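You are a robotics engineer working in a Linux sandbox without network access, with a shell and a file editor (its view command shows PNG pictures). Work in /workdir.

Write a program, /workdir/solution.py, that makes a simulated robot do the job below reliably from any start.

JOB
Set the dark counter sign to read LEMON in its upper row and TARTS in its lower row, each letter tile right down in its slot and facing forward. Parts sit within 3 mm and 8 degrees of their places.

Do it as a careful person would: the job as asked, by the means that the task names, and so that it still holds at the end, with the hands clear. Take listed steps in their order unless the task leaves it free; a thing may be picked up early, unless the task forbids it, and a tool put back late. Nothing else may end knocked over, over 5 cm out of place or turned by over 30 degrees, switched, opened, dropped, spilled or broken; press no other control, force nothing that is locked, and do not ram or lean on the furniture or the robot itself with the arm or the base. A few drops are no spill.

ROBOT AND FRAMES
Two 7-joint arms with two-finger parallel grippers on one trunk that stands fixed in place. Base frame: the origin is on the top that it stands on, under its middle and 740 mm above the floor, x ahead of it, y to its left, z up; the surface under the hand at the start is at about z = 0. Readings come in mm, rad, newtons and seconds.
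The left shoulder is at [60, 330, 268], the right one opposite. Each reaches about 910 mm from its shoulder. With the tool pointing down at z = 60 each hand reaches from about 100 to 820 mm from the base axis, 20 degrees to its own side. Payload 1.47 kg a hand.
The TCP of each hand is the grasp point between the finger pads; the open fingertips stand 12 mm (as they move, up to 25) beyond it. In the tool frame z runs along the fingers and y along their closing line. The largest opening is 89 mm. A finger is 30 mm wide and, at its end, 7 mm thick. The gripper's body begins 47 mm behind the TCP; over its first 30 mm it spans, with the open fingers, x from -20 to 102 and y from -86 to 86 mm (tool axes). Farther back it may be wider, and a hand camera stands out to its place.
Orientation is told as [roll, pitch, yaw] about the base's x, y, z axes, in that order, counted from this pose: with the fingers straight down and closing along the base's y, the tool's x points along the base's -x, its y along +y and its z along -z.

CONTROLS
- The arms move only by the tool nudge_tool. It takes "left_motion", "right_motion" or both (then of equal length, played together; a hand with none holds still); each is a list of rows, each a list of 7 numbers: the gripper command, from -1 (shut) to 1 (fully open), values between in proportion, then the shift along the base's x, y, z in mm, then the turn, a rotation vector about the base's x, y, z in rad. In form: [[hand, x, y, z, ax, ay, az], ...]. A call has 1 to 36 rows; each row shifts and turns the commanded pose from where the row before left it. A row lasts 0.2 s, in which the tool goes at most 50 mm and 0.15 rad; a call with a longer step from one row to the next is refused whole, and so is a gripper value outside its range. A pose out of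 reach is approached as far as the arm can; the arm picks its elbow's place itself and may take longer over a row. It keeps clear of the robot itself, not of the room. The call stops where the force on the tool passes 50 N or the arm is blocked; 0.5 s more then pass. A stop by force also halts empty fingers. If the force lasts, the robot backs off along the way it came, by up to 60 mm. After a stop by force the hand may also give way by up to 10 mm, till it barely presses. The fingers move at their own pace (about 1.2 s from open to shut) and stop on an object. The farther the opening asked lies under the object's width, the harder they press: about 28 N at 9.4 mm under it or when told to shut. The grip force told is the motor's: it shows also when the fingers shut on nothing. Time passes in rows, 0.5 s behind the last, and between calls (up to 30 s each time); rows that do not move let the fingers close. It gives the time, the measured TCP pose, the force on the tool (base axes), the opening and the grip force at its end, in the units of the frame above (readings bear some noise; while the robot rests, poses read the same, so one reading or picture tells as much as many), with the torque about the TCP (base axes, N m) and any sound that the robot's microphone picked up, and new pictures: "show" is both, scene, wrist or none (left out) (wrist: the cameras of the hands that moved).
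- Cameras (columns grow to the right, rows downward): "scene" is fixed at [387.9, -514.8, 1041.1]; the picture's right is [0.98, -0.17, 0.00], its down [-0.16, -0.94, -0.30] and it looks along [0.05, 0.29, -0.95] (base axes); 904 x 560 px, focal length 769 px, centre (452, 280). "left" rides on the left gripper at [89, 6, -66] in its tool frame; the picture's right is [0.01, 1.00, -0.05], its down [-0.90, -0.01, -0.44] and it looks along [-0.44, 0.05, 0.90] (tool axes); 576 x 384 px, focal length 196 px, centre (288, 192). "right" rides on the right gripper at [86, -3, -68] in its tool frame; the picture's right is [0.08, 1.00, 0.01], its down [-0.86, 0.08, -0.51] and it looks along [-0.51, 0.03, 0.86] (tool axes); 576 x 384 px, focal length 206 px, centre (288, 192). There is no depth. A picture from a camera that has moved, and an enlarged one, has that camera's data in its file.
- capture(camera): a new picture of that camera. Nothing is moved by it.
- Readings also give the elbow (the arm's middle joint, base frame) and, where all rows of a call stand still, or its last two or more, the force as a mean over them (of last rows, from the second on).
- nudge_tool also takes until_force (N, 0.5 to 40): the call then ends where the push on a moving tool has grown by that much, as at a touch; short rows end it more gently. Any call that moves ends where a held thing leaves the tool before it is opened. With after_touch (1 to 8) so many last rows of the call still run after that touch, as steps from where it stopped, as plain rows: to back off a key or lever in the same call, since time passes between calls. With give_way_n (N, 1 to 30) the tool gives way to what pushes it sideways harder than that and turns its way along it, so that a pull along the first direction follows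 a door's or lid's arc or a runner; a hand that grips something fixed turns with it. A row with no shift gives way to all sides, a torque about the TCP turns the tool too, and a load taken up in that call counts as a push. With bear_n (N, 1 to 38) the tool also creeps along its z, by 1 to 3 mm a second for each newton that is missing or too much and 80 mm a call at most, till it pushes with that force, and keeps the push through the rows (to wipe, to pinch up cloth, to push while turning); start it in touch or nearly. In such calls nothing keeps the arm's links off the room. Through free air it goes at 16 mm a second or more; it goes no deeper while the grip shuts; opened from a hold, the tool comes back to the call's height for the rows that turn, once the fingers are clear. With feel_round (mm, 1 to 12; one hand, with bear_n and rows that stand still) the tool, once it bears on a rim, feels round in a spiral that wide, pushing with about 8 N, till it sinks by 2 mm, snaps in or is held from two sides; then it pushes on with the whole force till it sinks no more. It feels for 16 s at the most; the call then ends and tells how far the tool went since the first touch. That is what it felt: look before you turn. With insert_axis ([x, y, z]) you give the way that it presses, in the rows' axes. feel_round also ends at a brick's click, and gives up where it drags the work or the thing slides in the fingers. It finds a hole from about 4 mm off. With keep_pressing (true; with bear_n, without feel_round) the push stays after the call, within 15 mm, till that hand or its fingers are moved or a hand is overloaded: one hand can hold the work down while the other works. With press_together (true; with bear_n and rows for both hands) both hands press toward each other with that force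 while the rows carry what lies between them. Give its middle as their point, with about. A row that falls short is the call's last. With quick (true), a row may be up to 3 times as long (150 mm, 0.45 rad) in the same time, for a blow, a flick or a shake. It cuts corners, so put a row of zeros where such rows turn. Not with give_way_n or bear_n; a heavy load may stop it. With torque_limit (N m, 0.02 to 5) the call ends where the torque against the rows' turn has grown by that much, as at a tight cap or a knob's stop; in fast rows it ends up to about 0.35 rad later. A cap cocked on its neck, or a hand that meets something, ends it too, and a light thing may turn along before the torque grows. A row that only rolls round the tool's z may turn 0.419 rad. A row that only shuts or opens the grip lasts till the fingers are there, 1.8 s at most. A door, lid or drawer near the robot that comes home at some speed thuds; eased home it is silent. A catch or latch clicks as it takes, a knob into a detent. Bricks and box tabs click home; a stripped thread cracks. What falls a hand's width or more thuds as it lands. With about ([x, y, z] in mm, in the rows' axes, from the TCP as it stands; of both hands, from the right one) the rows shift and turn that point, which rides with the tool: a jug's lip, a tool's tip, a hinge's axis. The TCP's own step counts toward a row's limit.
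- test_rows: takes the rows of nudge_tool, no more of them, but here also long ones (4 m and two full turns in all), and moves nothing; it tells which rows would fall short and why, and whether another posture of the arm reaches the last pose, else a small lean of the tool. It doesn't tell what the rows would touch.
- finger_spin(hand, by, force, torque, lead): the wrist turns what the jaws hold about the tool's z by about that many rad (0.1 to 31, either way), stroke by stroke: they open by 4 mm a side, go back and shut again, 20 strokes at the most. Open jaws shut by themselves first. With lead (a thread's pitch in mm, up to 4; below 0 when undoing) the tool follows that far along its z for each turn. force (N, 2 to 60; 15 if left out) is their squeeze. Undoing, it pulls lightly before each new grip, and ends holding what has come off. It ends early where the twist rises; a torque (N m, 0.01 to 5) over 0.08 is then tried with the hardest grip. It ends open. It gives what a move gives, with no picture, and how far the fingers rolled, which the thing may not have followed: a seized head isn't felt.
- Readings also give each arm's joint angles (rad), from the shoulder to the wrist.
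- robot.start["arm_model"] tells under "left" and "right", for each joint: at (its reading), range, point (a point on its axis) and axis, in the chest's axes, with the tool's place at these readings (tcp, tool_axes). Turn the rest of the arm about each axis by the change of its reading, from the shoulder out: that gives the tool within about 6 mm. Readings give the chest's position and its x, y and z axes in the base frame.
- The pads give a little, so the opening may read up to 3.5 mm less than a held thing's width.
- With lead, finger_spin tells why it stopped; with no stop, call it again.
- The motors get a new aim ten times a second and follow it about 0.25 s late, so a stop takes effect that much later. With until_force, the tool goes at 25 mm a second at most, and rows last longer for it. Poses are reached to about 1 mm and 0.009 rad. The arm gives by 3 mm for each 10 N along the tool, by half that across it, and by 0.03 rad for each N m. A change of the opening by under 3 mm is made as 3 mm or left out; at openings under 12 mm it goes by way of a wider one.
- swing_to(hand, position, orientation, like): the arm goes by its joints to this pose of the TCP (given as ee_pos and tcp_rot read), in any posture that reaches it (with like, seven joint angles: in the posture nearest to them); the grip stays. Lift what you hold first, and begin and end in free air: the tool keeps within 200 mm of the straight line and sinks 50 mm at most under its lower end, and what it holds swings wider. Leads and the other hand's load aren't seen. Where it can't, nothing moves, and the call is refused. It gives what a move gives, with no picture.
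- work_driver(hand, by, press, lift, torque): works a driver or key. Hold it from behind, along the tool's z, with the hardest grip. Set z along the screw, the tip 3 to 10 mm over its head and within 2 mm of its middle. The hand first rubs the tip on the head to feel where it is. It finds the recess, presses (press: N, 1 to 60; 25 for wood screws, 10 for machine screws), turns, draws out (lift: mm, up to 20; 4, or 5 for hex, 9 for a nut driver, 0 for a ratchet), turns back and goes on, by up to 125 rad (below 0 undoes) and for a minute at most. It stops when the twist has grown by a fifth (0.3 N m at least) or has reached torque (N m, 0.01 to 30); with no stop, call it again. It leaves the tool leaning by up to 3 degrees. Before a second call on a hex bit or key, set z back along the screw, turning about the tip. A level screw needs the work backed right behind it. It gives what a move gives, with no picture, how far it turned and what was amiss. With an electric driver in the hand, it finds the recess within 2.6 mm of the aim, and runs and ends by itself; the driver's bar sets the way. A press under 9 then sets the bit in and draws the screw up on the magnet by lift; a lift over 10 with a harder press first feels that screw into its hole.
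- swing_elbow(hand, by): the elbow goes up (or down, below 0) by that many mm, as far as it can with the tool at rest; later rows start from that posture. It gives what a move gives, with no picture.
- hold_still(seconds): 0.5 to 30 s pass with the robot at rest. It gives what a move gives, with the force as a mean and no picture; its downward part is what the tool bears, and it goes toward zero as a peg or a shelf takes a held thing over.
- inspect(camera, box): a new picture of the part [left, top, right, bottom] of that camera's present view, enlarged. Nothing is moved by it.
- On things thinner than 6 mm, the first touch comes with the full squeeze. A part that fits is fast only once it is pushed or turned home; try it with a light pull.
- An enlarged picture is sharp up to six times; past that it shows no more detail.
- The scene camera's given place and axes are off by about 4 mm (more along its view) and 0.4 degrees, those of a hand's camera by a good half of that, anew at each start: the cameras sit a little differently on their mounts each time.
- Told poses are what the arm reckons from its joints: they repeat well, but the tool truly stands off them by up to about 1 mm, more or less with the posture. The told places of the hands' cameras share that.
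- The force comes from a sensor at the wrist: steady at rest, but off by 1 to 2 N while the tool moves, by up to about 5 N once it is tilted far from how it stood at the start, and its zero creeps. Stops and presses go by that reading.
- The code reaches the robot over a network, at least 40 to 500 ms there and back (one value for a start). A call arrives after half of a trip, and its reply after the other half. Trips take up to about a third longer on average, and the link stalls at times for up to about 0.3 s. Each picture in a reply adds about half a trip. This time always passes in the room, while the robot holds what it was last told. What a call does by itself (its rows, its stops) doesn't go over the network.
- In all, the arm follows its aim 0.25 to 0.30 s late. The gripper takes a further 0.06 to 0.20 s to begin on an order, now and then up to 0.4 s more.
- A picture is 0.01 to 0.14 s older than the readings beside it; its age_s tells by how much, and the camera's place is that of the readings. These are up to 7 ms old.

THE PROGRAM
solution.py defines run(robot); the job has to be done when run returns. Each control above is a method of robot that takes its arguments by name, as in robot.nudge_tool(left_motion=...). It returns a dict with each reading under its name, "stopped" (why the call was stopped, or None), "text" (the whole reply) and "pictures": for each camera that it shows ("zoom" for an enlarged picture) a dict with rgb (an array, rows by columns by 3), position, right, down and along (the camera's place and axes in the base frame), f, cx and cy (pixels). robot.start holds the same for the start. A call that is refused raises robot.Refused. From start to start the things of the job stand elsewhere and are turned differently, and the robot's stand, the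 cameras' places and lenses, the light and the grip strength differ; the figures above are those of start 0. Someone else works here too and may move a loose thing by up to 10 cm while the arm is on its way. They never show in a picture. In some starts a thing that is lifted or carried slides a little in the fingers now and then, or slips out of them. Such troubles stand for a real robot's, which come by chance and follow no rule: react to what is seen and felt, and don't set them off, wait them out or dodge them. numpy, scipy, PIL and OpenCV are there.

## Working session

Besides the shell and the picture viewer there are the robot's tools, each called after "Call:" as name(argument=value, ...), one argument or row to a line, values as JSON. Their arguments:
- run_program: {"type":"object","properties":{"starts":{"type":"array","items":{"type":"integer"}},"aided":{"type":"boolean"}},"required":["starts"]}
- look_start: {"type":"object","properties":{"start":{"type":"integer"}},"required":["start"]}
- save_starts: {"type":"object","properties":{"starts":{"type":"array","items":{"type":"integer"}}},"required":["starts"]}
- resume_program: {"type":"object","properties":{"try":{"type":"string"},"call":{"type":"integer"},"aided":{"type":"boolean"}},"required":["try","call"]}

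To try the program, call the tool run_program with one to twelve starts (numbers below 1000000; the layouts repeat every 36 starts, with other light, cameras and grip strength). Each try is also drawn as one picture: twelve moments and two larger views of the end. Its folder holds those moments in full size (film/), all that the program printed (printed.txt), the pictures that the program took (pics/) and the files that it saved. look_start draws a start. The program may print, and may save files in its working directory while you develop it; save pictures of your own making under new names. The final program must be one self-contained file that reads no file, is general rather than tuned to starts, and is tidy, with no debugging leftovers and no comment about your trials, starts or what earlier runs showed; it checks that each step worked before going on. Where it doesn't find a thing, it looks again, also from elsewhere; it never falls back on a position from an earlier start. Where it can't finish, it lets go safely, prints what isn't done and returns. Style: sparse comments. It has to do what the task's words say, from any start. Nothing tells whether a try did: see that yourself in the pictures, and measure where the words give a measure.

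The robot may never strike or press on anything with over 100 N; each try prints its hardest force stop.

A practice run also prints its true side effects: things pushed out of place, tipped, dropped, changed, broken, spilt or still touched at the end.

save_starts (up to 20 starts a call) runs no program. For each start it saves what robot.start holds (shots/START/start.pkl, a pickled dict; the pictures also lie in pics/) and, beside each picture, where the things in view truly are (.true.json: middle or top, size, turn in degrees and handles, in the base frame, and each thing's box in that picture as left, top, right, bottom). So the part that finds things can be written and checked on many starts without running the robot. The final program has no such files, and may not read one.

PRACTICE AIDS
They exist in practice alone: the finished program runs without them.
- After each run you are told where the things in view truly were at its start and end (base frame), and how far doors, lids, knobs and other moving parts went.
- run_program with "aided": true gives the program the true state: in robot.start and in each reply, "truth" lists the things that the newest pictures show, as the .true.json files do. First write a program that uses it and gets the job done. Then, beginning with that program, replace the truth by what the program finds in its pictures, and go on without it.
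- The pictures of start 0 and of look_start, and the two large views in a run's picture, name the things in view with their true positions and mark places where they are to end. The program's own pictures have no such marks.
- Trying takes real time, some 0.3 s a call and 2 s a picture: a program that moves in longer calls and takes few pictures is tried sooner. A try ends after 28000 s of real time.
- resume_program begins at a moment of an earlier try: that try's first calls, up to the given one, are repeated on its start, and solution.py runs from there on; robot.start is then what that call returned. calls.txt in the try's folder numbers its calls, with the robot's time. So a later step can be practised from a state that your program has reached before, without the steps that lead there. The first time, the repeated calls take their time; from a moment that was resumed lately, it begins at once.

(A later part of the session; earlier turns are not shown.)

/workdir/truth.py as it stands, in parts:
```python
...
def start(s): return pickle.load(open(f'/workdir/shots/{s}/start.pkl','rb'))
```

View /workdir/view/top0.png

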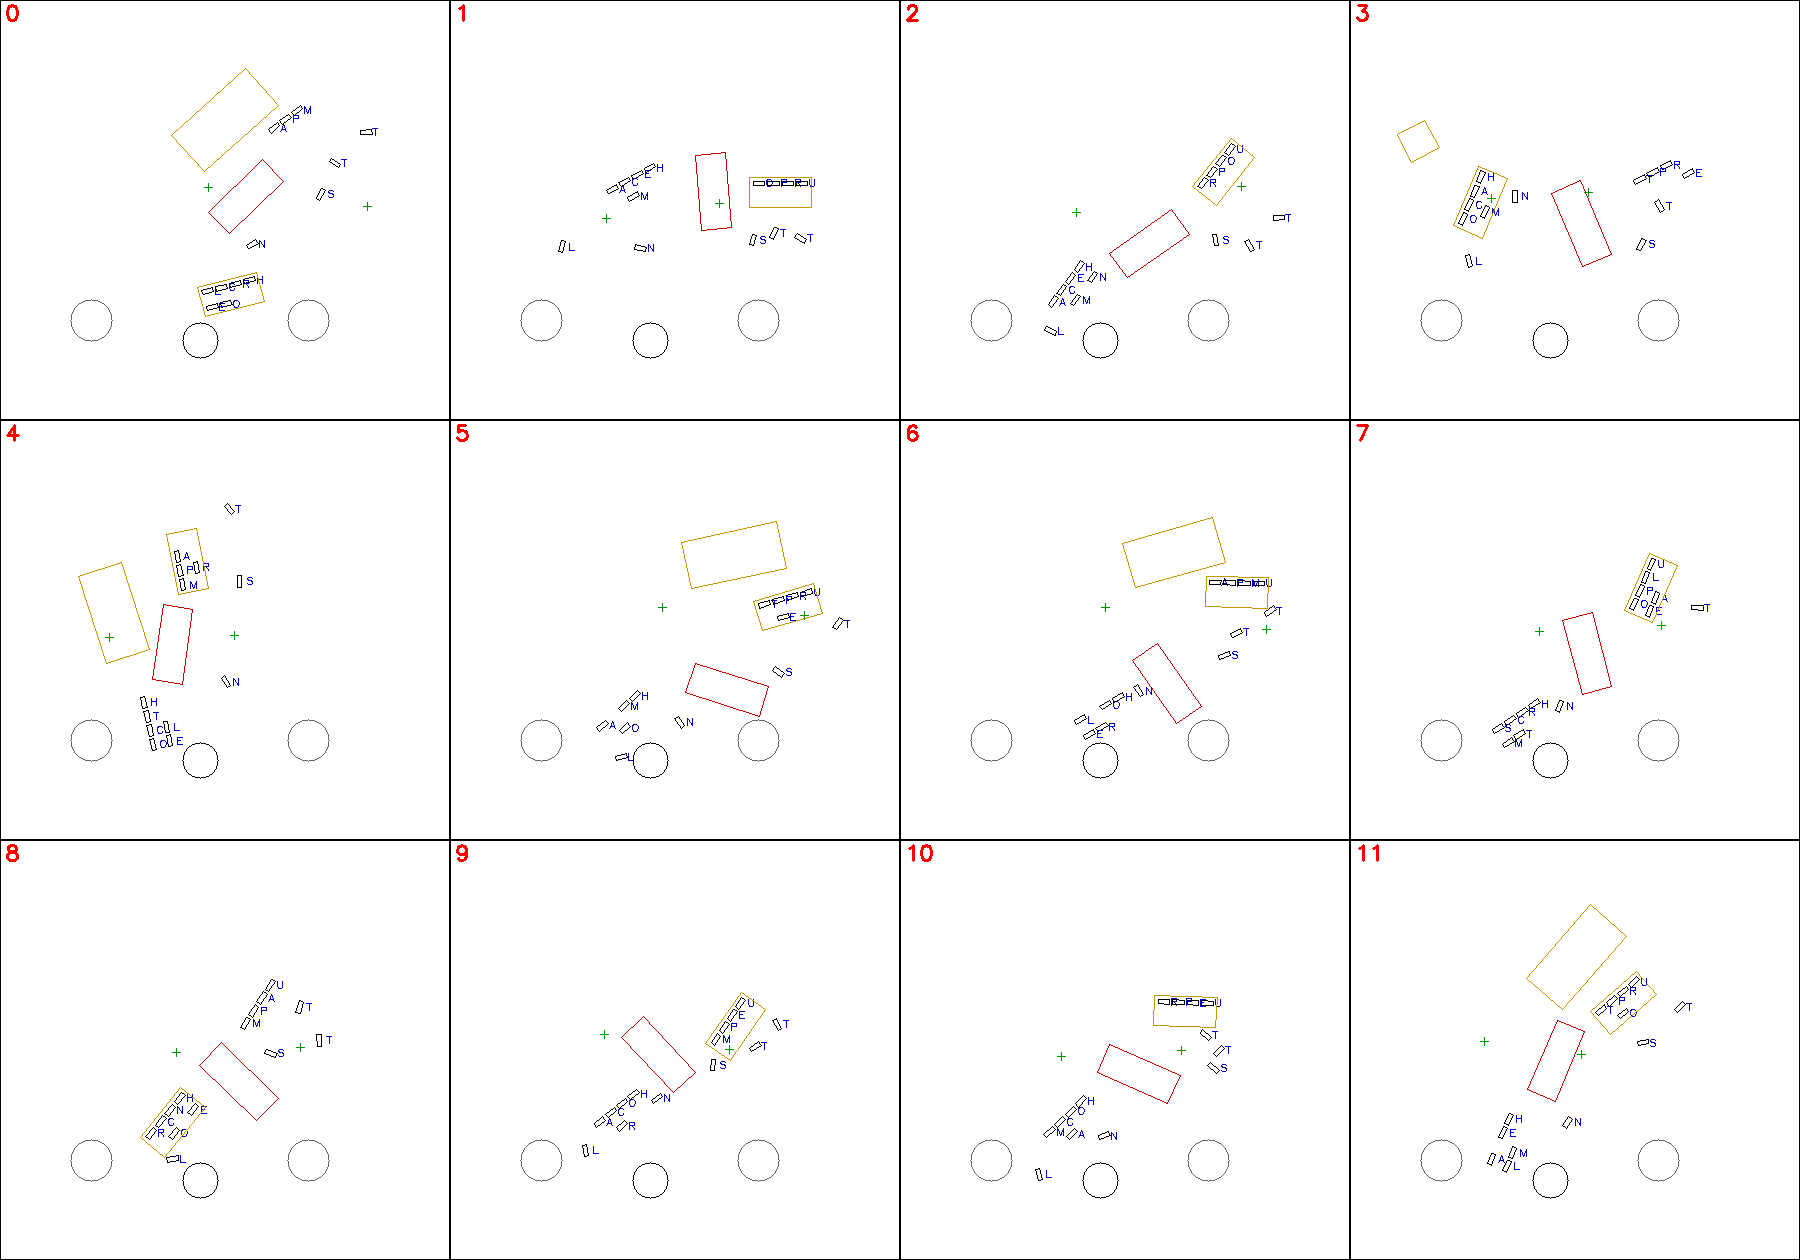

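View /workdir/view/top1.png

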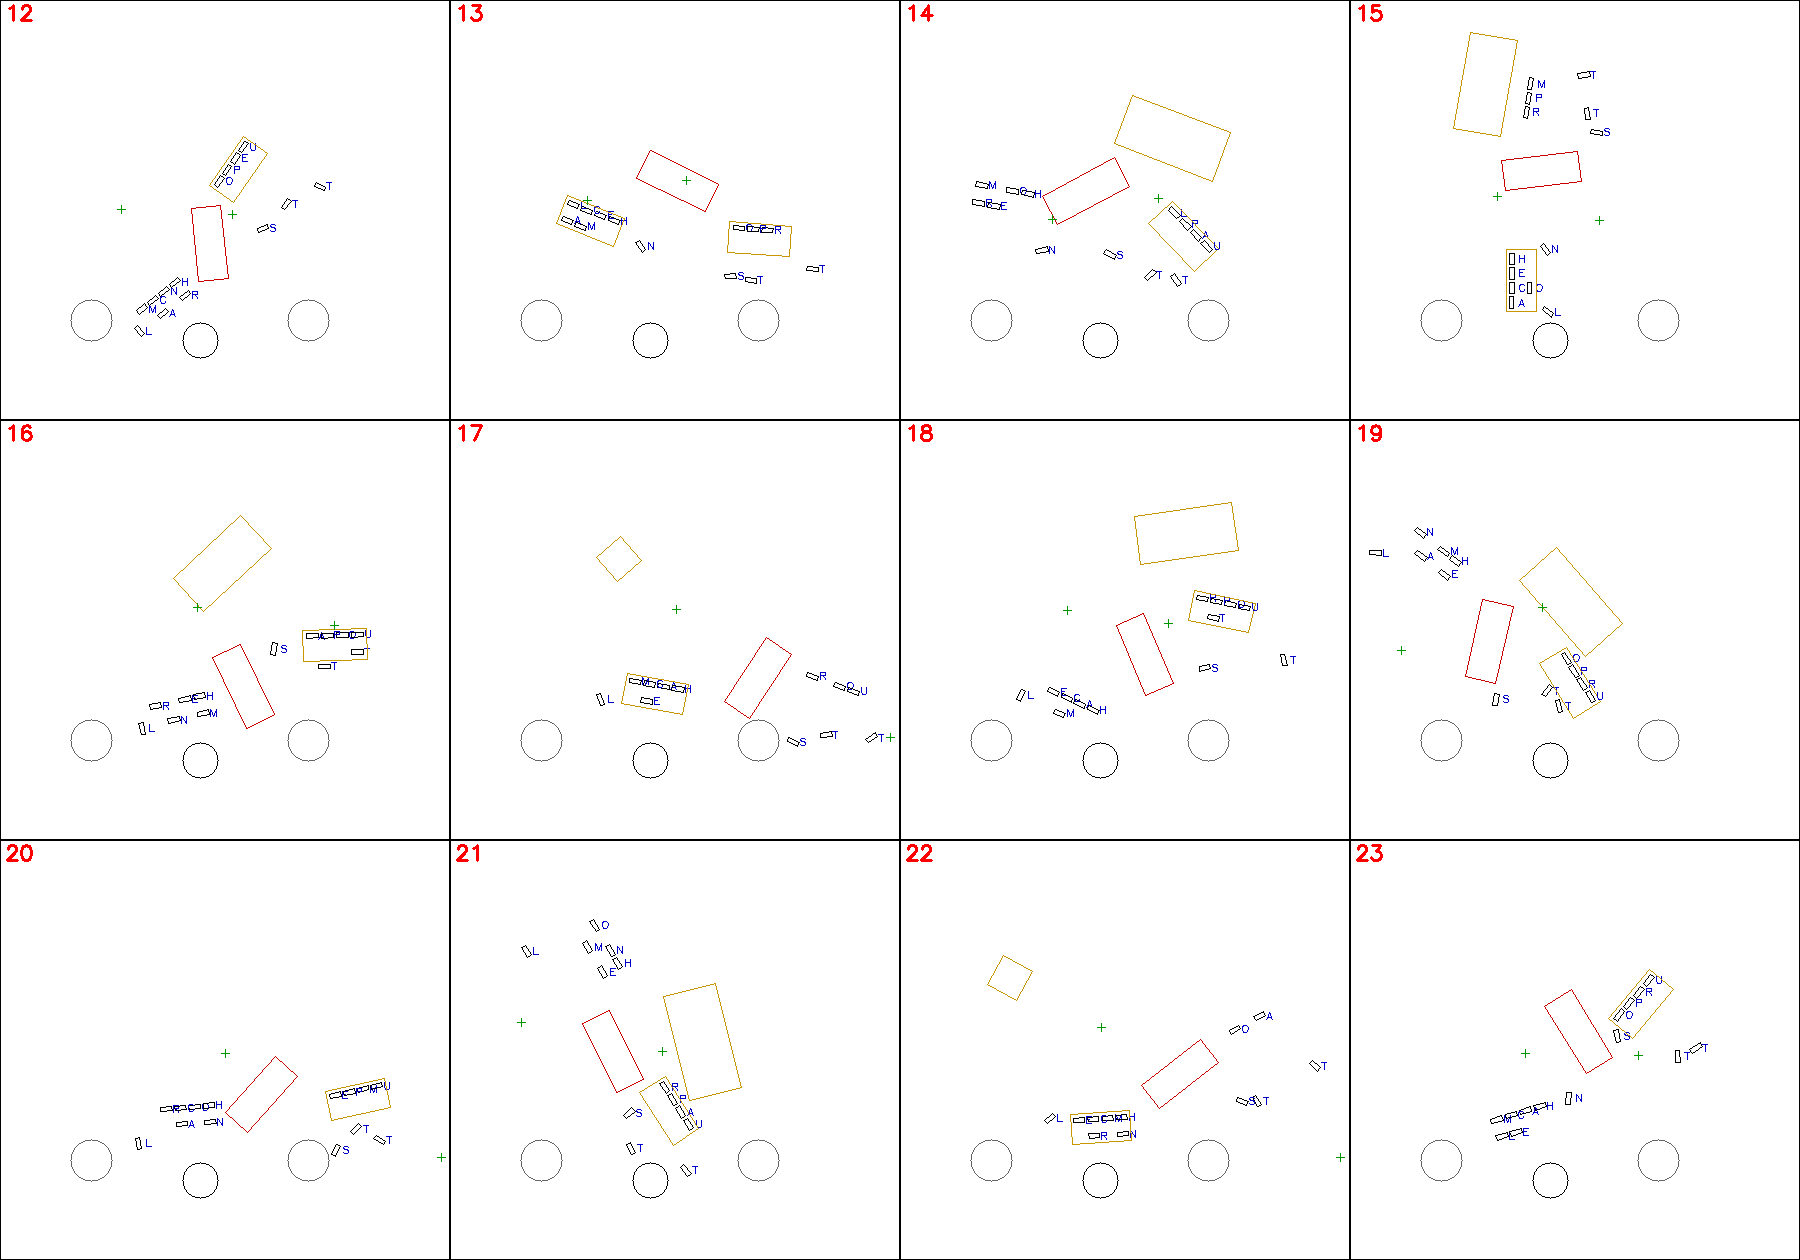

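View /workdir/view/top2.png

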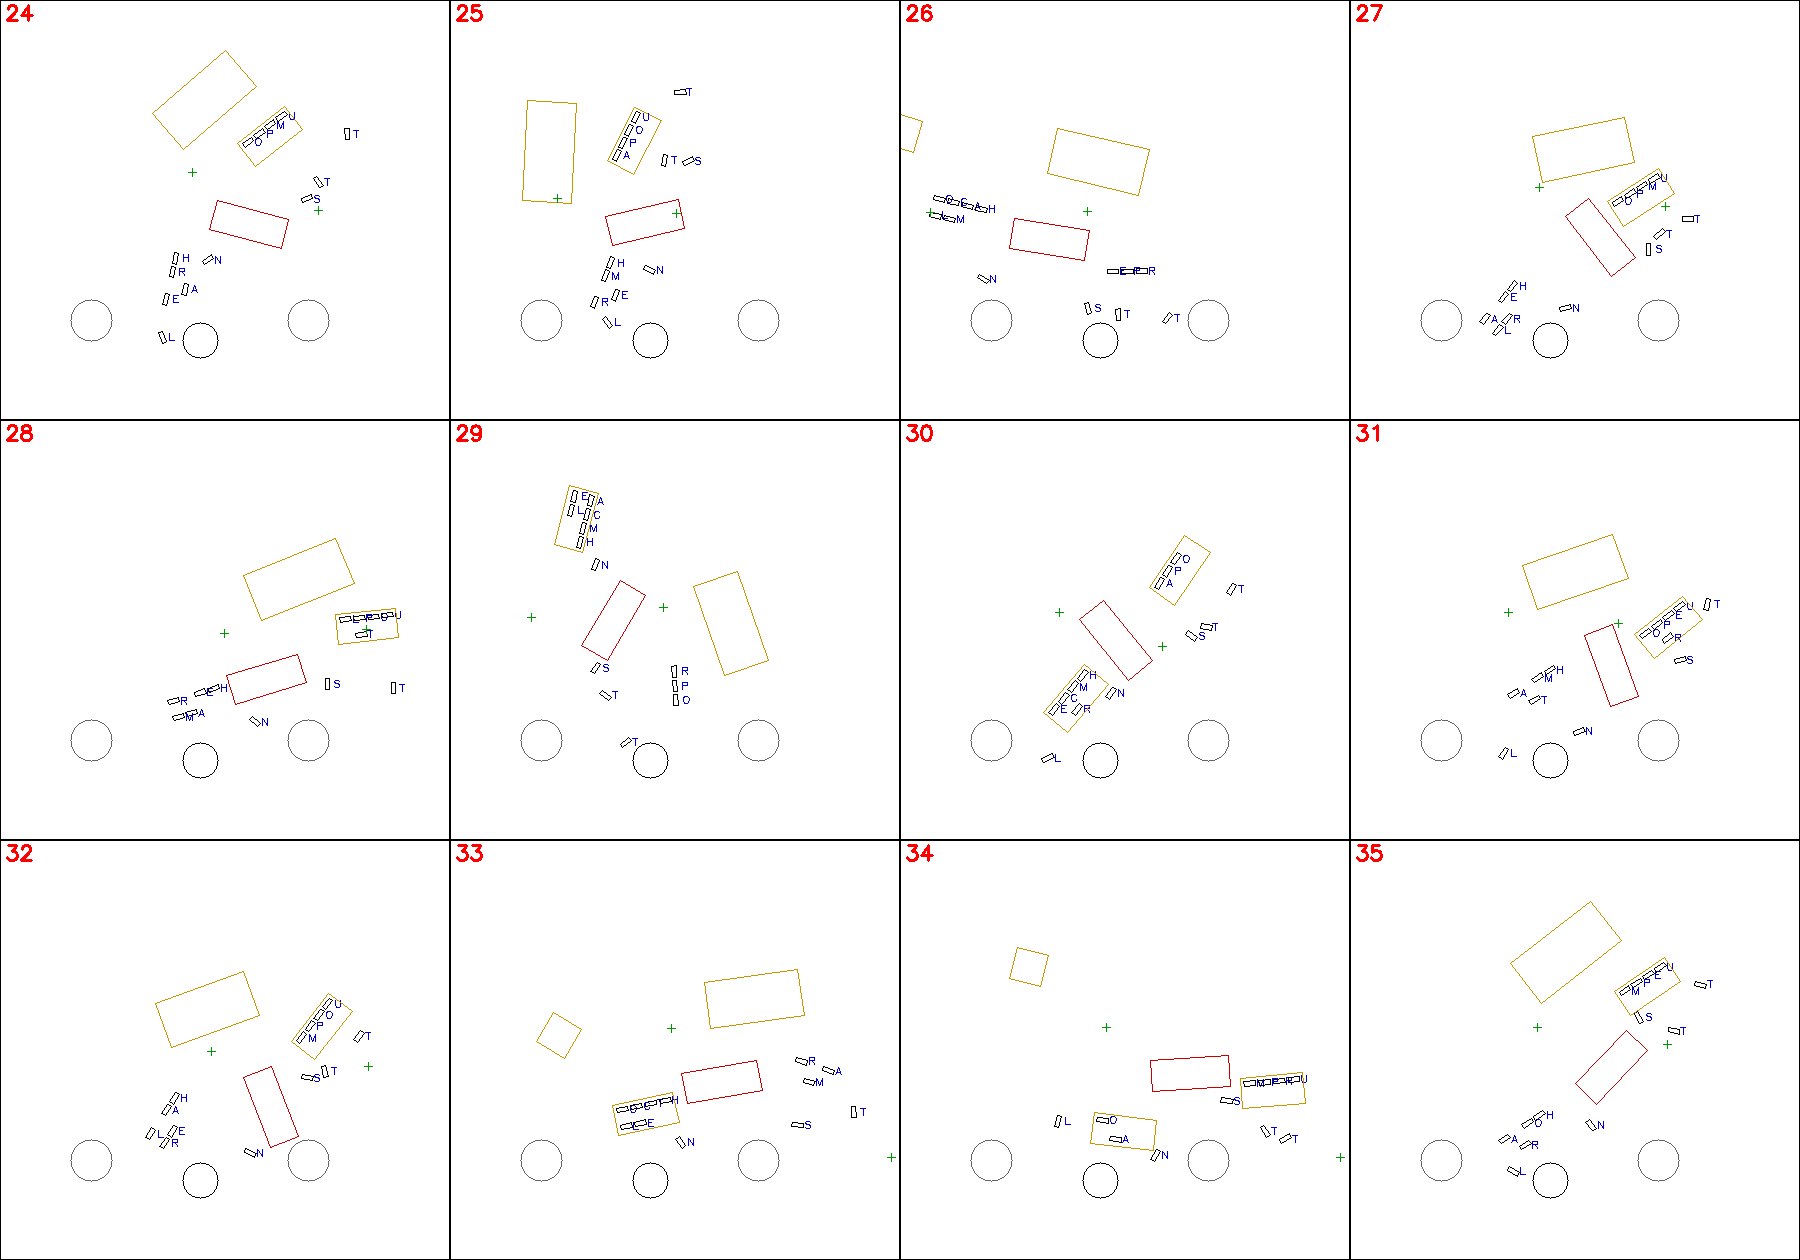

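```bash
cd /workdir && cat > solution.py <<'E'
import numpy as np, pickle, time
def run(robot):
    print(robot.start.get('truth'))
    p=robot.start['pictures']['scene']
    def px(P):
        d=np.array(P,float)-p['position']; z=d@p['along']
        return p['cx']+p['f']*(d@p['right'])/z, p['cy']+p['f']*(d@p['down'])/z, p['f']/z
    def zoom(P,r):
        u,v,k=px(P); w=r*k
        box=[int(max(0,u-w*1.3)),int(max(0,v-w)),int(min(904,u+w*1.3)),int(min(560,v+w))]
        t=time.time()
        try:
            o=robot.inspect(camera='scene',box=box)
        except robot.Refused as e:
            print('refused',e); return
        z=o['pictures']['zoom']
        print(box,z['rgb'].shape,{k:v for k,v in z.items() if k!='rgb'},time.time()-t,[k for k in o],o['text'])
    zoom([0,0,100],160)
    zoom(np.array(robot.start['right_ee_pos'])+[0,0,60],130)
    for t in robot.start['truth']:
        if t['name'] in('counter sign','letter block'): zoom(t['centre'],110)
        if t['name'] in('letter t tile','letter s tile'): zoom(t['centre'],50)
    o=robot.nudge_tool(right_motion=[[-0.4,0,0,0,0,0,0]]*6); print(o['text'])
    zoom(np.array(robot.start['right_ee_pos'])+[0,0,60],130)
    for box in ([0,0,576,384],[144,96,432,288],[0,0,384,384],[200,100,260,300]):
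        o=robot.inspect(camera='right',box=box); z=o['pictures']['zoom']
        print(box,z['rgb'].shape,{k:v for k,v in z.items() if k!='rgb'})
    o=robot.inspect(camera='scene',box=[0,0,904,560]); z=o['pictures']['zoom']; print(z['rgb'].shape)
    o=robot.test_rows(right_motion=[[0,-300,500,-200,0,0,0],[0,-100,0,0,0,0,0]]); print({k:v for k,v in o.items() if k!='truth'})
    o=robot.test_rows(right_motion=[[0,0,0,0,0,0,-2],[0,0,0,0,0,0,-2]]); print({k:v for k,v in o.items() if k!='truth'})
    o=robot.test_rows(right_motion=[[0,0,0,0,0,0,2],[0,0,0,0,0,0,2]]); print({k:v for k,v in o.items() if k!='truth'})
E
```

```text
(no output)
```

Call:
run_program(
  starts=[4,2],
  aided=true,
)

```text
start 4: the program ran to its end; ended at 6 s after 17 calls; force stops 0; side effects: none; picture: runs/003_start4/film.png
truly, at the start (base frame, mm): counter sign middle [350.0, 83.0, 18.0], turned 172.0 degrees; letter t tile middle [760.0, -89.0, 19.0], turned -138.0 degrees; letter a tile middle [617.0, 69.0, 60.0], turned 10.0 degrees; letter r tile middle [584.0, 11.0, 31.0], turned 11.0 degrees; letter t tile middle [132.0, 160.0, 60.0], turned 13.0 degrees; letter s tile middle [541.0, -120.0, 19.0], turned -178.0 degrees; letter l tile middle [100.0, 101.0, 31.0], turned -168.0 degrees; letter e tile middle [58.0, 92.0, 31.0], turned 12.0 degrees; letter m tile middle [531.0, 53.0, 60.0], turned -170.0 degrees; letter o tile middle [47.0, 142.0, 60.0], turned -167.0 degrees; letter n tile middle [237.0, -79.0, 19.0], turned -146.0 degrees; sign card middle [446.0, 260.0, 79.0], turned 18.0 degrees; letter h tile middle [175.0, 170.0, 60.0], turned 12.0 degrees; letter p tile middle [574.0, 61.0, 60.0], turned 11.0 degrees; letter c tile middle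 [90.0, 151.0, 60.0], turned 12.0 degrees; letter block middle [601.0, 38.0, 18.0], turned 11.0 degrees
truly, at the end (base frame, mm): counter sign middle [350.0, 83.0, 18.0], turned 172.0 degrees; letter t tile middle [760.0, -89.0, 19.0], turned -138.0 degrees; letter a tile middle [617.0, 69.0, 60.0], turned 10.0 degrees; letter r tile middle [584.0, 11.0, 31.0], turned 11.0 degrees; letter t tile middle [132.0, 160.0, 60.0], turned 13.0 degrees; letter s tile middle [541.0, -120.0, 19.0], turned -178.0 degrees; letter l tile middle [100.0, 101.0, 31.0], turned -168.0 degrees; letter e tile middle [58.0, 92.0, 31.0], turned 12.0 degrees; letter m tile middle [531.0, 53.0, 60.0], turned -170.0 degrees; letter o tile middle [47.0, 142.0, 60.0], turned -167.0 degrees; letter n tile middle [237.0, -79.0, 19.0], turned -146.0 degrees; sign card middle [446.0, 260.0, 79.0], turned 18.0 degrees; letter h tile middle [175.0, 170.0, 60.0], turned 12.0 degrees; letter p tile middle [574.0, 61.0, 60.0], turned 11.0 degrees; letter c tile middle [90.0, 151.0, 60.0], turned 12.0 degrees; letter block middle [601.0, 38.0, 18.0], turned 11.0 degrees
.76, -0.698]
chest position: [0.1, -0.0, 268.0]
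chest axes: [[1.0, 0.0, 0.0], [0.0, 1.0, 0.0], [0.0, 0.0, 1.0]]
[228, 0, 481, 194] (560, 904, 3) {'position': array([1109.3,  -37.7,  716.2]), 'right': array([0.0874, 0.9962, 0.    ]), 'down': array([ 0.6801, -0.0596, -0.7307]), 'along': array([-0.7279,  0.0638, -0.6827]), 'f': 1646.1, 'cx': 733.4, 'cy': 808.2, 'age_s': 0.087} 0.654494047164917 ['stopped', 'text', '2.89 times; it has an f, cx and cy of its own', 'truth', 'pictures'] 2.89 times; it has an f, cx and cy of its own
[0, 0, 576, 384] (384, 576, 3) {'position': array([ 287.8, -100.2,  385. ]), 'right': array([-7.490e-02,  9.972e-01, -7.000e-04]), 'down': array([0.8849, 0.0668, 0.4611]), 'along': array([ 0.4599,  0.0338, -0.8873]), 'f': 213.8, 'cx': 288.0, 'cy': 192.0, 'age_s': 0.083}
[144, 96, 432, 288] (384, 576, 3) {'position': array([ 287.8, -100.2,  385. ]), 'right': array([-7.490e-02,  9.972e-01, -7.000e-04]), 'down': array([0.8849, 0.0667, 0.4611]), 'along': array([ 0.4599,  0.0338, -0.8873]), 'f': 427.5, 'cx': 288.0, 'cy': 192.0, 'age_s': 0.093}
[0, 0, 384, 384] (384, 576, 3) {'position': array([ 287.8, -100.2,  385. ]), 'right': array([-7.490e-02,  9.972e-01, -7.000e-04]), 'down': array([0.8849, 0.0668, 0.4611]), 'along': array([ 0.4599,  0.0339, -0.8873]), 'f': 213.8, 'cx': 288.0, 'cy': 192.0, 'age_s': 0.084}
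[200, 100, 260, 300] (384, 576, 3) {'position': array([ 287.8, -100.2,  385. ]), 'right': array([-7.490e-02,  9.972e-01, -7.000e-04]), 'down': array([0.8849, 0.0667, 0.4611]), 'along': array([ 0.4599,  0.0338, -0.8873]), 'f': 410.4, 'cx': 399.4, 'cy': 176.6, 'age_s': 0.084}
(560, 904, 3)
{'stopped': None, 'text': 'right hand would fall short: row 1, 2 (row 1: the arm would meet the other arm; short by 244.0 mm and 0.0 rad; no clear posture reaches the last pose from here)', 'right hand would fall short': 'row 1, 2 (row 1: the arm would meet the other arm; short by 244.0 mm and 0.0 rad; no clear posture reaches the last pose from here)', 'pictures': {}}
{'stopped': None, 'text': 'every row is in reach', 'every row is in reach': '', 'pictures': {}}
{'stopped': None, 'text': 'right hand would fall short: row 1, 2 (row 1: joint 1, 7 at its end (1 is at the shoulder); short by 1.0 mm and 0.244 rad; another posture of the arm reaches the last pose)', 'right hand would fall short': 'row 1, 2 (row 1: joint 1, 7 at its end (1 is at the shoulder); short by 1.0 mm and 0.244 rad; another posture of the arm reaches the last pose)', 'pictures': {}}

start 2: the program ran to its end; ended at 5 s after 17 calls; force stops 0; side effects: none; picture: runs/003_start2/film.png
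truly, at the start (base frame, mm): counter sign middle [292.0, -150.0, 21.0], turned -55.0 degrees; letter t tile middle [370.0, -543.0, 22.0], turned -88.0 degrees; letter a tile middle [116.0, 142.0, 63.0], turned 143.0 degrees; letter r tile middle [475.0, -312.0, 63.0], turned 141.0 degrees; letter t tile middle [286.0, -453.0, 22.0], turned -148.0 degrees; letter s tile middle [303.0, -351.0, 22.0], turned 10.0 degrees; letter l tile middle [28.0, 149.0, 22.0], turned 65.0 degrees; letter e tile middle [186.0, 89.0, 63.0], turned 143.0 degrees; letter m tile middle [121.0, 74.0, 34.0], turned 143.0 degrees; letter o tile middle [543.0, -367.0, 63.0], turned 141.0 degrees; letter n tile middle [191.0, 22.0, 34.0], turned 143.0 degrees; letter p tile middle [509.0, -339.0, 63.0], turned -39.0 degrees; letter u tile middle [577.0, -394.0, 63.0], turned -39.0 degrees; letter block middle [509.0, -375.0, 21.0], turned -39.0 degrees; letter h tile middle [222.0, 63.0, 63.0], turned -37.0 degrees; letter c tile middle [151.0, 116.0, 63.0], turned -37.0 degrees
truly, at the end (base frame, mm): counter sign middle [292.0, -150.0, 21.0], turned -55.0 degrees; letter t tile middle [370.0, -543.0, 22.0], turned -88.0 degrees; letter a tile middle [116.0, 142.0, 63.0], turned 143.0 degrees; letter r tile middle [475.0, -312.0, 63.0], turned 141.0 degrees; letter t tile middle [286.0, -453.0, 22.0], turned -148.0 degrees; letter s tile middle [303.0, -351.0, 22.0], turned 10.0 degrees; letter l tile middle [28.0, 149.0, 22.0], turned 65.0 degrees; letter e tile middle [186.0, 89.0, 63.0], turned 143.0 degrees; letter m tile middle [121.0, 74.0, 34.0], turned 143.0 degrees; letter o tile middle [543.0, -367.0, 63.0], turned 141.0 degrees; letter n tile middle [191.0, 22.0, 34.0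], turned 143.0 degrees; letter p tile middle [509.0, -339.0, 63.0], turned -39.0 degrees; letter u tile middle [577.0, -394.0, 63.0], turned -39.0 degrees; letter block middle [509.0, -375.0, 21.0], turned -39.0 degrees; letter h tile middle [222.0, 63.0, 63.0], turned -37.0 degrees; letter c tile middle [151.0, 116.0, 63.0], turned -37.0 degrees
 turn about the tool's z of: [1.047, -5.934]
chest position: [-0.0, 0.1, 268.1]
chest axes: [[1.0, 0.0, 0.0], [0.0, 1.0, 0.0], [0.0, 0.0, 1.0]]
[334, 165, 617, 383] (560, 904, 3) {'position': array([  683.6, -1113.5,   929. ]), 'right': array([0.9393, 0.3432, 0.    ]), 'down': array([ 0.216 , -0.5912, -0.777 ]), 'along': array([-0.2667,  0.7298, -0.6295]), 'f': 1976.2, 'cx': 391.6, 'cy': 295.4, 'age_s': 0.087} 0.6361343860626221 ['stopped', 'text', '2.57 times; it has an f, cx and cy of its own', 'truth', 'pictures'] 2.57 times; it has an f, cx and cy of its own
[0, 0, 576, 384] (384, 576, 3) {'position': array([ 376.8, -425.5,  362.5]), 'right': array([0.008 , 0.9962, 0.087 ]), 'down': array([ 0.835 , -0.0545,  0.5474]), 'along': array([ 0.5501,  0.0683, -0.8323]), 'f': 197.3, 'cx': 288.0, 'cy': 192.0, 'age_s': 0.038}
[144, 96, 432, 288] (384, 576, 3) {'position': array([ 376.8, -425.5,  362.5]), 'right': array([0.008 , 0.9962, 0.087 ]), 'down': array([ 0.835 , -0.0545,  0.5474]), 'along': array([ 0.5501,  0.0683, -0.8323]), 'f': 394.5, 'cx': 288.0, 'cy': 192.0, 'age_s': 0.021}
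[0, 0, 384, 384] (384, 576, 3) {'position': array([ 376.8, -425.5,  362.5]), 'right': array([0.008 , 0.9962, 0.087 ]), 'down': array([ 0.835 , -0.0545,  0.5474]), 'along': array([ 0.5501,  0.0683, -0.8323]), 'f': 197.3, 'cx': 288.0, 'cy': 192.0, 'age_s': 0.037}
[200, 100, 260, 300] (384, 576, 3) {'position': array([ 376.8, -425.5,  362.5]), 'right': array([0.008 , 0.9962, 0.087 ]), 'down': array([ 0.835 , -0.0545,  0.5474]), 'along': array([ 0.5501,  0.0683, -0.8323]), 'f': 378.7, 'cx': 399.4, 'cy': 176.6, 'age_s': 0.029}
(560, 904, 3)
{'stopped': None, 'text': "right hand would fall short: row 1, 2 (row 1: the arm would meet the robot's body; short by 219.0 mm and 0.0 rad; another posture of the arm reaches the last pose)", 'right hand would fall short': "row 1, 2 (row 1: the arm would meet the robot's body; short by 219.0 mm and 0.0 rad; another posture of the arm reaches the last pose)", 'pictures': {}}
{'stopped': None, 'text': 'right hand would fall short: row 1, 2 (row 1: joint 7 at its end (1 is at the shoulder); short by 0.0 mm and 0.75 rad; another posture of the arm reaches the last pose)', 'right hand would fall short': 'row 1, 2 (row 1: joint 7 at its end (1 is at the shoulder); short by 0.0 mm and 0.75 rad; another posture of the arm reaches the last pose)', 'pictures': {}}
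{'stopped': None, 'text': 'every row is in reach', 'every row is in reach': '', 'pictures': {}}
```

```bash
cd /workdir && ls runs/003_start4 runs/003_start4/pics; cat runs/003_start4/calls.txt | head -30; grep -v "^\[" runs/003_start4/printed.txt | head -30; cat > mont.py <<'E'
import sys, glob
from PIL import Image, ImageDraw
def mont(files,out,cols=3,scale=1.0):
    ims=[Image.open(f).convert('RGB') for f in files]
    w=int(max(i.width for i in ims)*scale); h=int(max(i.height for i in ims)*scale)
    rows=(len(ims)+cols-1)//cols
    big=Image.new('RGB',(w*cols,h*rows))
    for k,(i,f) in enumerate(zip(ims,files)):
        i=i.resize((int(i.width*scale),int(i.height*scale)),Image.LANCZOS)
        ImageDraw.Draw(i).text((3,3),'/'.join(f.split('/')[-3:]),fill='red',font_size=13)
        big.paste(i,((k%cols)*w,(k//cols)*h))
    big.save(out)
if __name__=='__main__':
    mont(sys.argv[4:],sys.argv[1],int(sys.argv[2]),float(sys.argv[3]))
E
python3 mont.py view/a.png 2 1 $(ls runs/003_start4/pics/*zoom*.png | sed -n '1p;2p;8p') $(ls runs/003_start2/pics/*zoom*.png | sed -n '1p')
python3 mont.py view/b.png 3 0.66 $(ls runs/003_start2/pics/*zoom*.png | sed -n '2,7p')
```

```text
runs/003_start4:
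calls.txt
film
film.png
pics
printed.txt
solution.py

runs/003_start4/pics:
000_left.json
000_left.png
000_right.json
000_right.png
000_scene.json
000_scene.png
001_zoom.json
001_zoom.png
002_zoom.json
002_zoom.png
003_zoom.json
003_zoom.png
004_zoom.json
004_zoom.png
005_zoom.json
005_zoom.png
006_zoom.json
006_zoom.png
007_zoom.json
007_zoom.png
009_zoom.json
009_zoom.png
010_zoom.json
010_zoom.png
011_zoom.json
011_zoom.png
013_zoom.json
013_zoom.png
014_zoom.json
014_zoom.png
015_zoom.json
015_zoom.png
1 0.1 s inspect
2 0.3 s inspect
3 0.5 s inspect
4 0.9 s inspect
5 1.2 s inspect
6 1.4 s inspect
7 1.6 s inspect
8 4.6 s nudge_tool
9 4.8 s inspect
10 5.0 s inspect
11 5.2 s inspect
12 5.4 s inspect
13 5.6 s inspect
14 5.8 s inspect
15 6.0 s test_rows
16 6.2 s test_rows
17 6.3 s test_rows
time_s: 4.6
left_ee_pos: [372.6, 274.5, 317.6]
left_tcp_rot: [-0.002, -0.001, 0.002]
left_contact_force: [0.0, 0.1, 0.0]
left_mean force: [0.01, 0.0, -0.01]
left_torque: [-0.02, 0.0, 0.0]
left_width: 88.8
left_grasp_force: 0.1
left_joint angles: [0.117, -0.555, 0.044, 2.292, 0.024, 1.401, -2.991]
left_elbow: [-48.8, 341.0, 545.2]
right_ee_pos: [376.9, -103.2, 314.9]
right_tcp_rot: [0.002, 0.0, 0.002]
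right_contact_force: [0.0, 0.1, 0.1]
right_mean force: [0.02, 0.04, 0.04]
right_torque: [-0.01, 0.0, 0.0]
right_width: 26.9
right_grasp_force: 0.0
right_joint angles: [0.944, -0.318, -0.276, 2.101, -0.086, 1.346, -2.442]
right_elbow: [46.0, -374.0, 562.1]
right joints allow a turn about the tool's z of: [5.76, -0.698]
chest position: [0.1, -0.0, 268.0]
chest axes: [[1.0, 0.0, 0.0], [0.0, 1.0, 0.0], [0.0, 0.0, 1.0]]
(560, 904, 3)
{'stopped': None, 'text': 'right hand would fall short: row 1, 2 (row 1: the arm would meet the other arm; short by 244.0 mm and 0.0 rad; no clear posture reaches the last pose from here)', 'right hand would fall short': 'row 1, 2 (row 1: the arm would meet the other arm; short by 244.0 mm and 0.0 rad; no clear posture reaches the last pose from here)', 'pictures': {}}
{'stopped': None, 'text': 'every row is in reach', 'every row is in reach': '', 'pictures': {}}
{'stopped': None, 'text': 'right hand would fall short: row 1, 2 (row 1: joint 1, 7 at its end (1 is at the shoulder); short by 1.0 mm and 0.244 rad; another posture of the arm reaches the last pose)', 'right hand would fall short': 'row 1, 2 (row 1: joint 1, 7 at its end (1 is at the shoulder); short by 1.0 mm and 0.244 rad; another posture of the arm reaches the last pose)', 'pictures': {}}
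```

View /workdir/view/a.png

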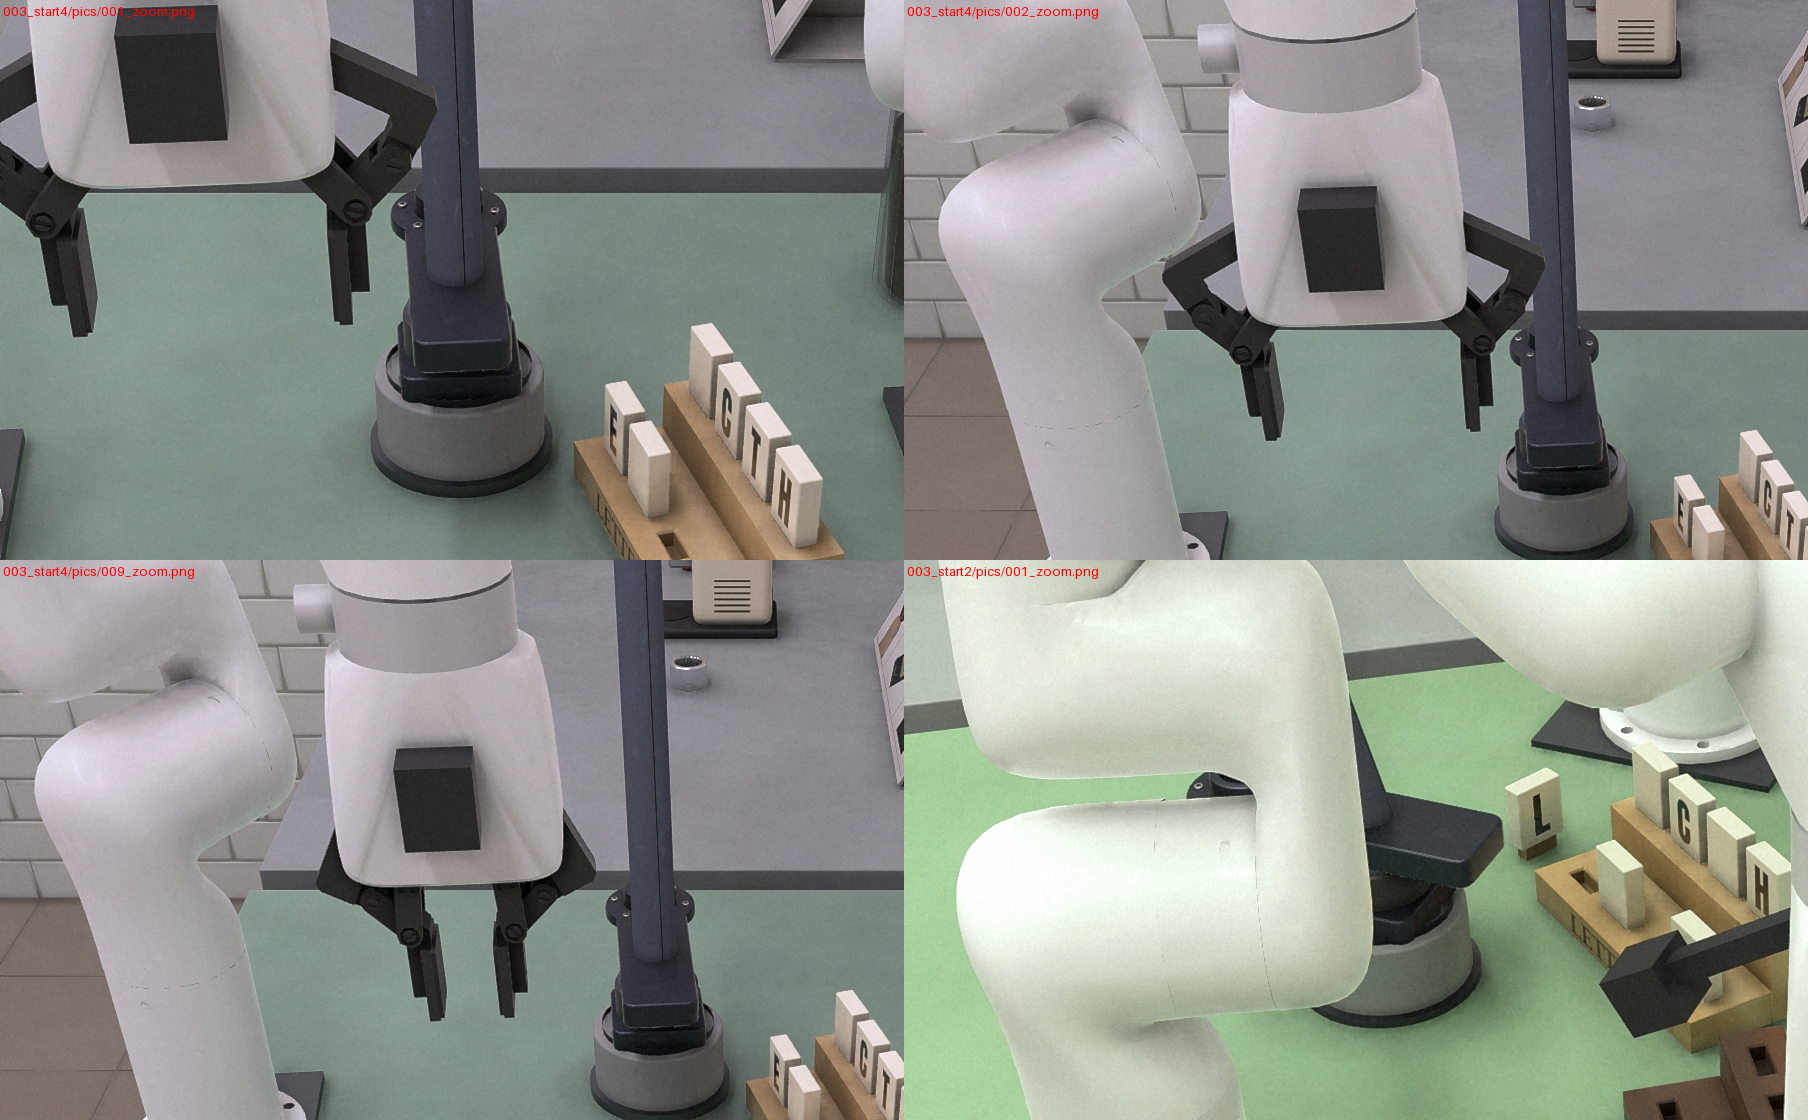

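View /workdir/view/b.png

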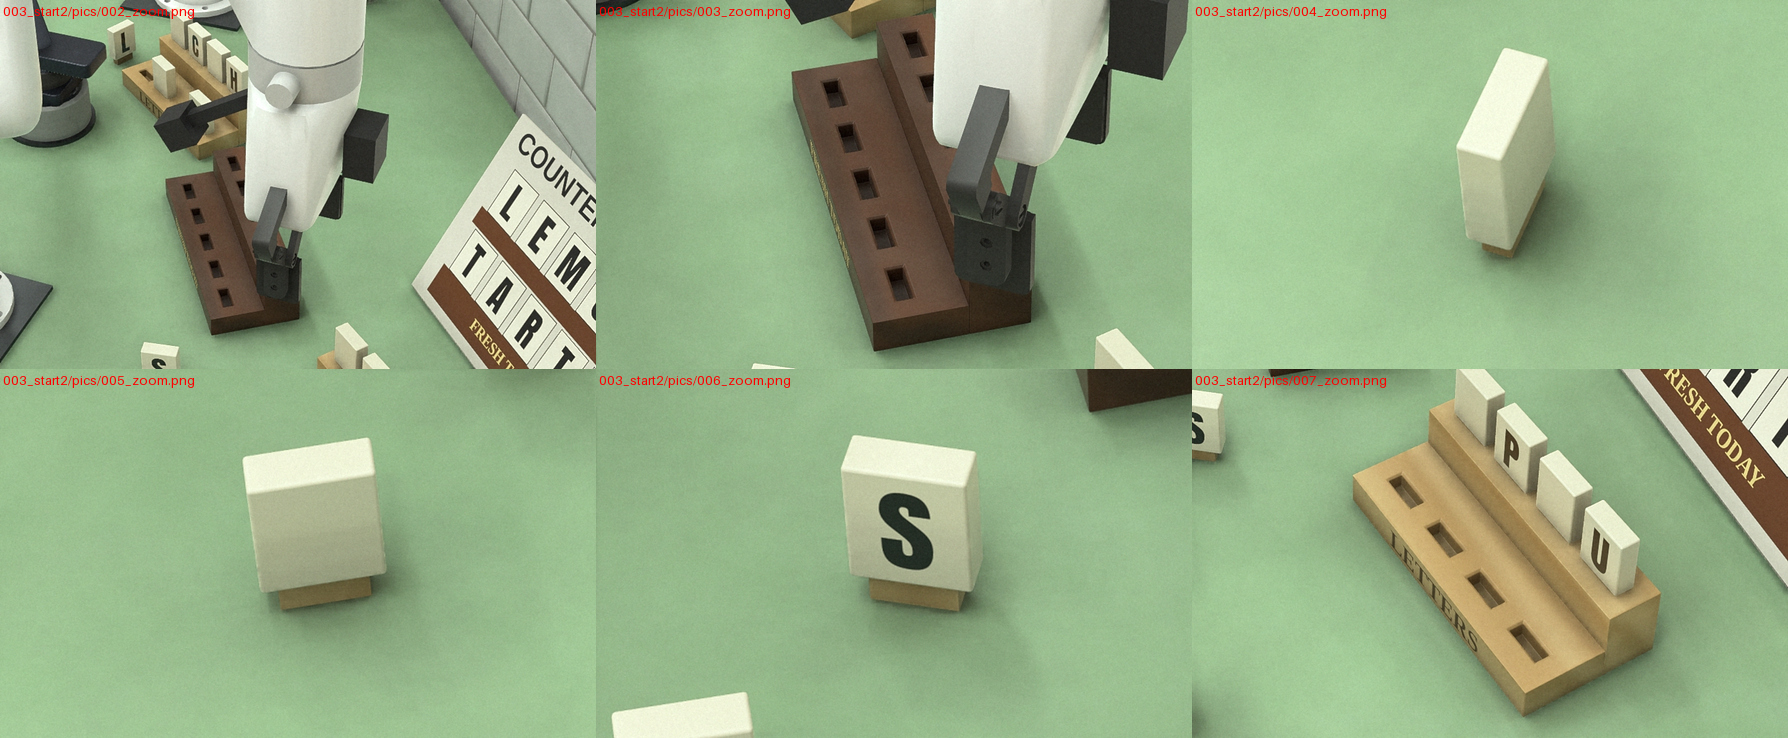

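Call:
save_starts(
  starts=[36,45,57,72,81,40],
)

```text
shots/36: start.pkl, pics/000_scene.true.json, pics/000_right.true.json, pics/000_left.true.json
shots/45: start.pkl, pics/000_scene.true.json, pics/000_right.true.json, pics/000_left.true.json
shots/57: start.pkl, pics/000_scene.true.json, pics/000_right.true.json, pics/000_left.true.json
shots/72: start.pkl, pics/000_scene.true.json, pics/000_right.true.json, pics/000_left.true.json
shots/81: start.pkl, pics/000_scene.true.json, pics/000_right.true.json, pics/000_left.true.json
shots/40: start.pkl, pics/000_scene.true.json, pics/000_right.true.json, pics/000_left.true.json
```

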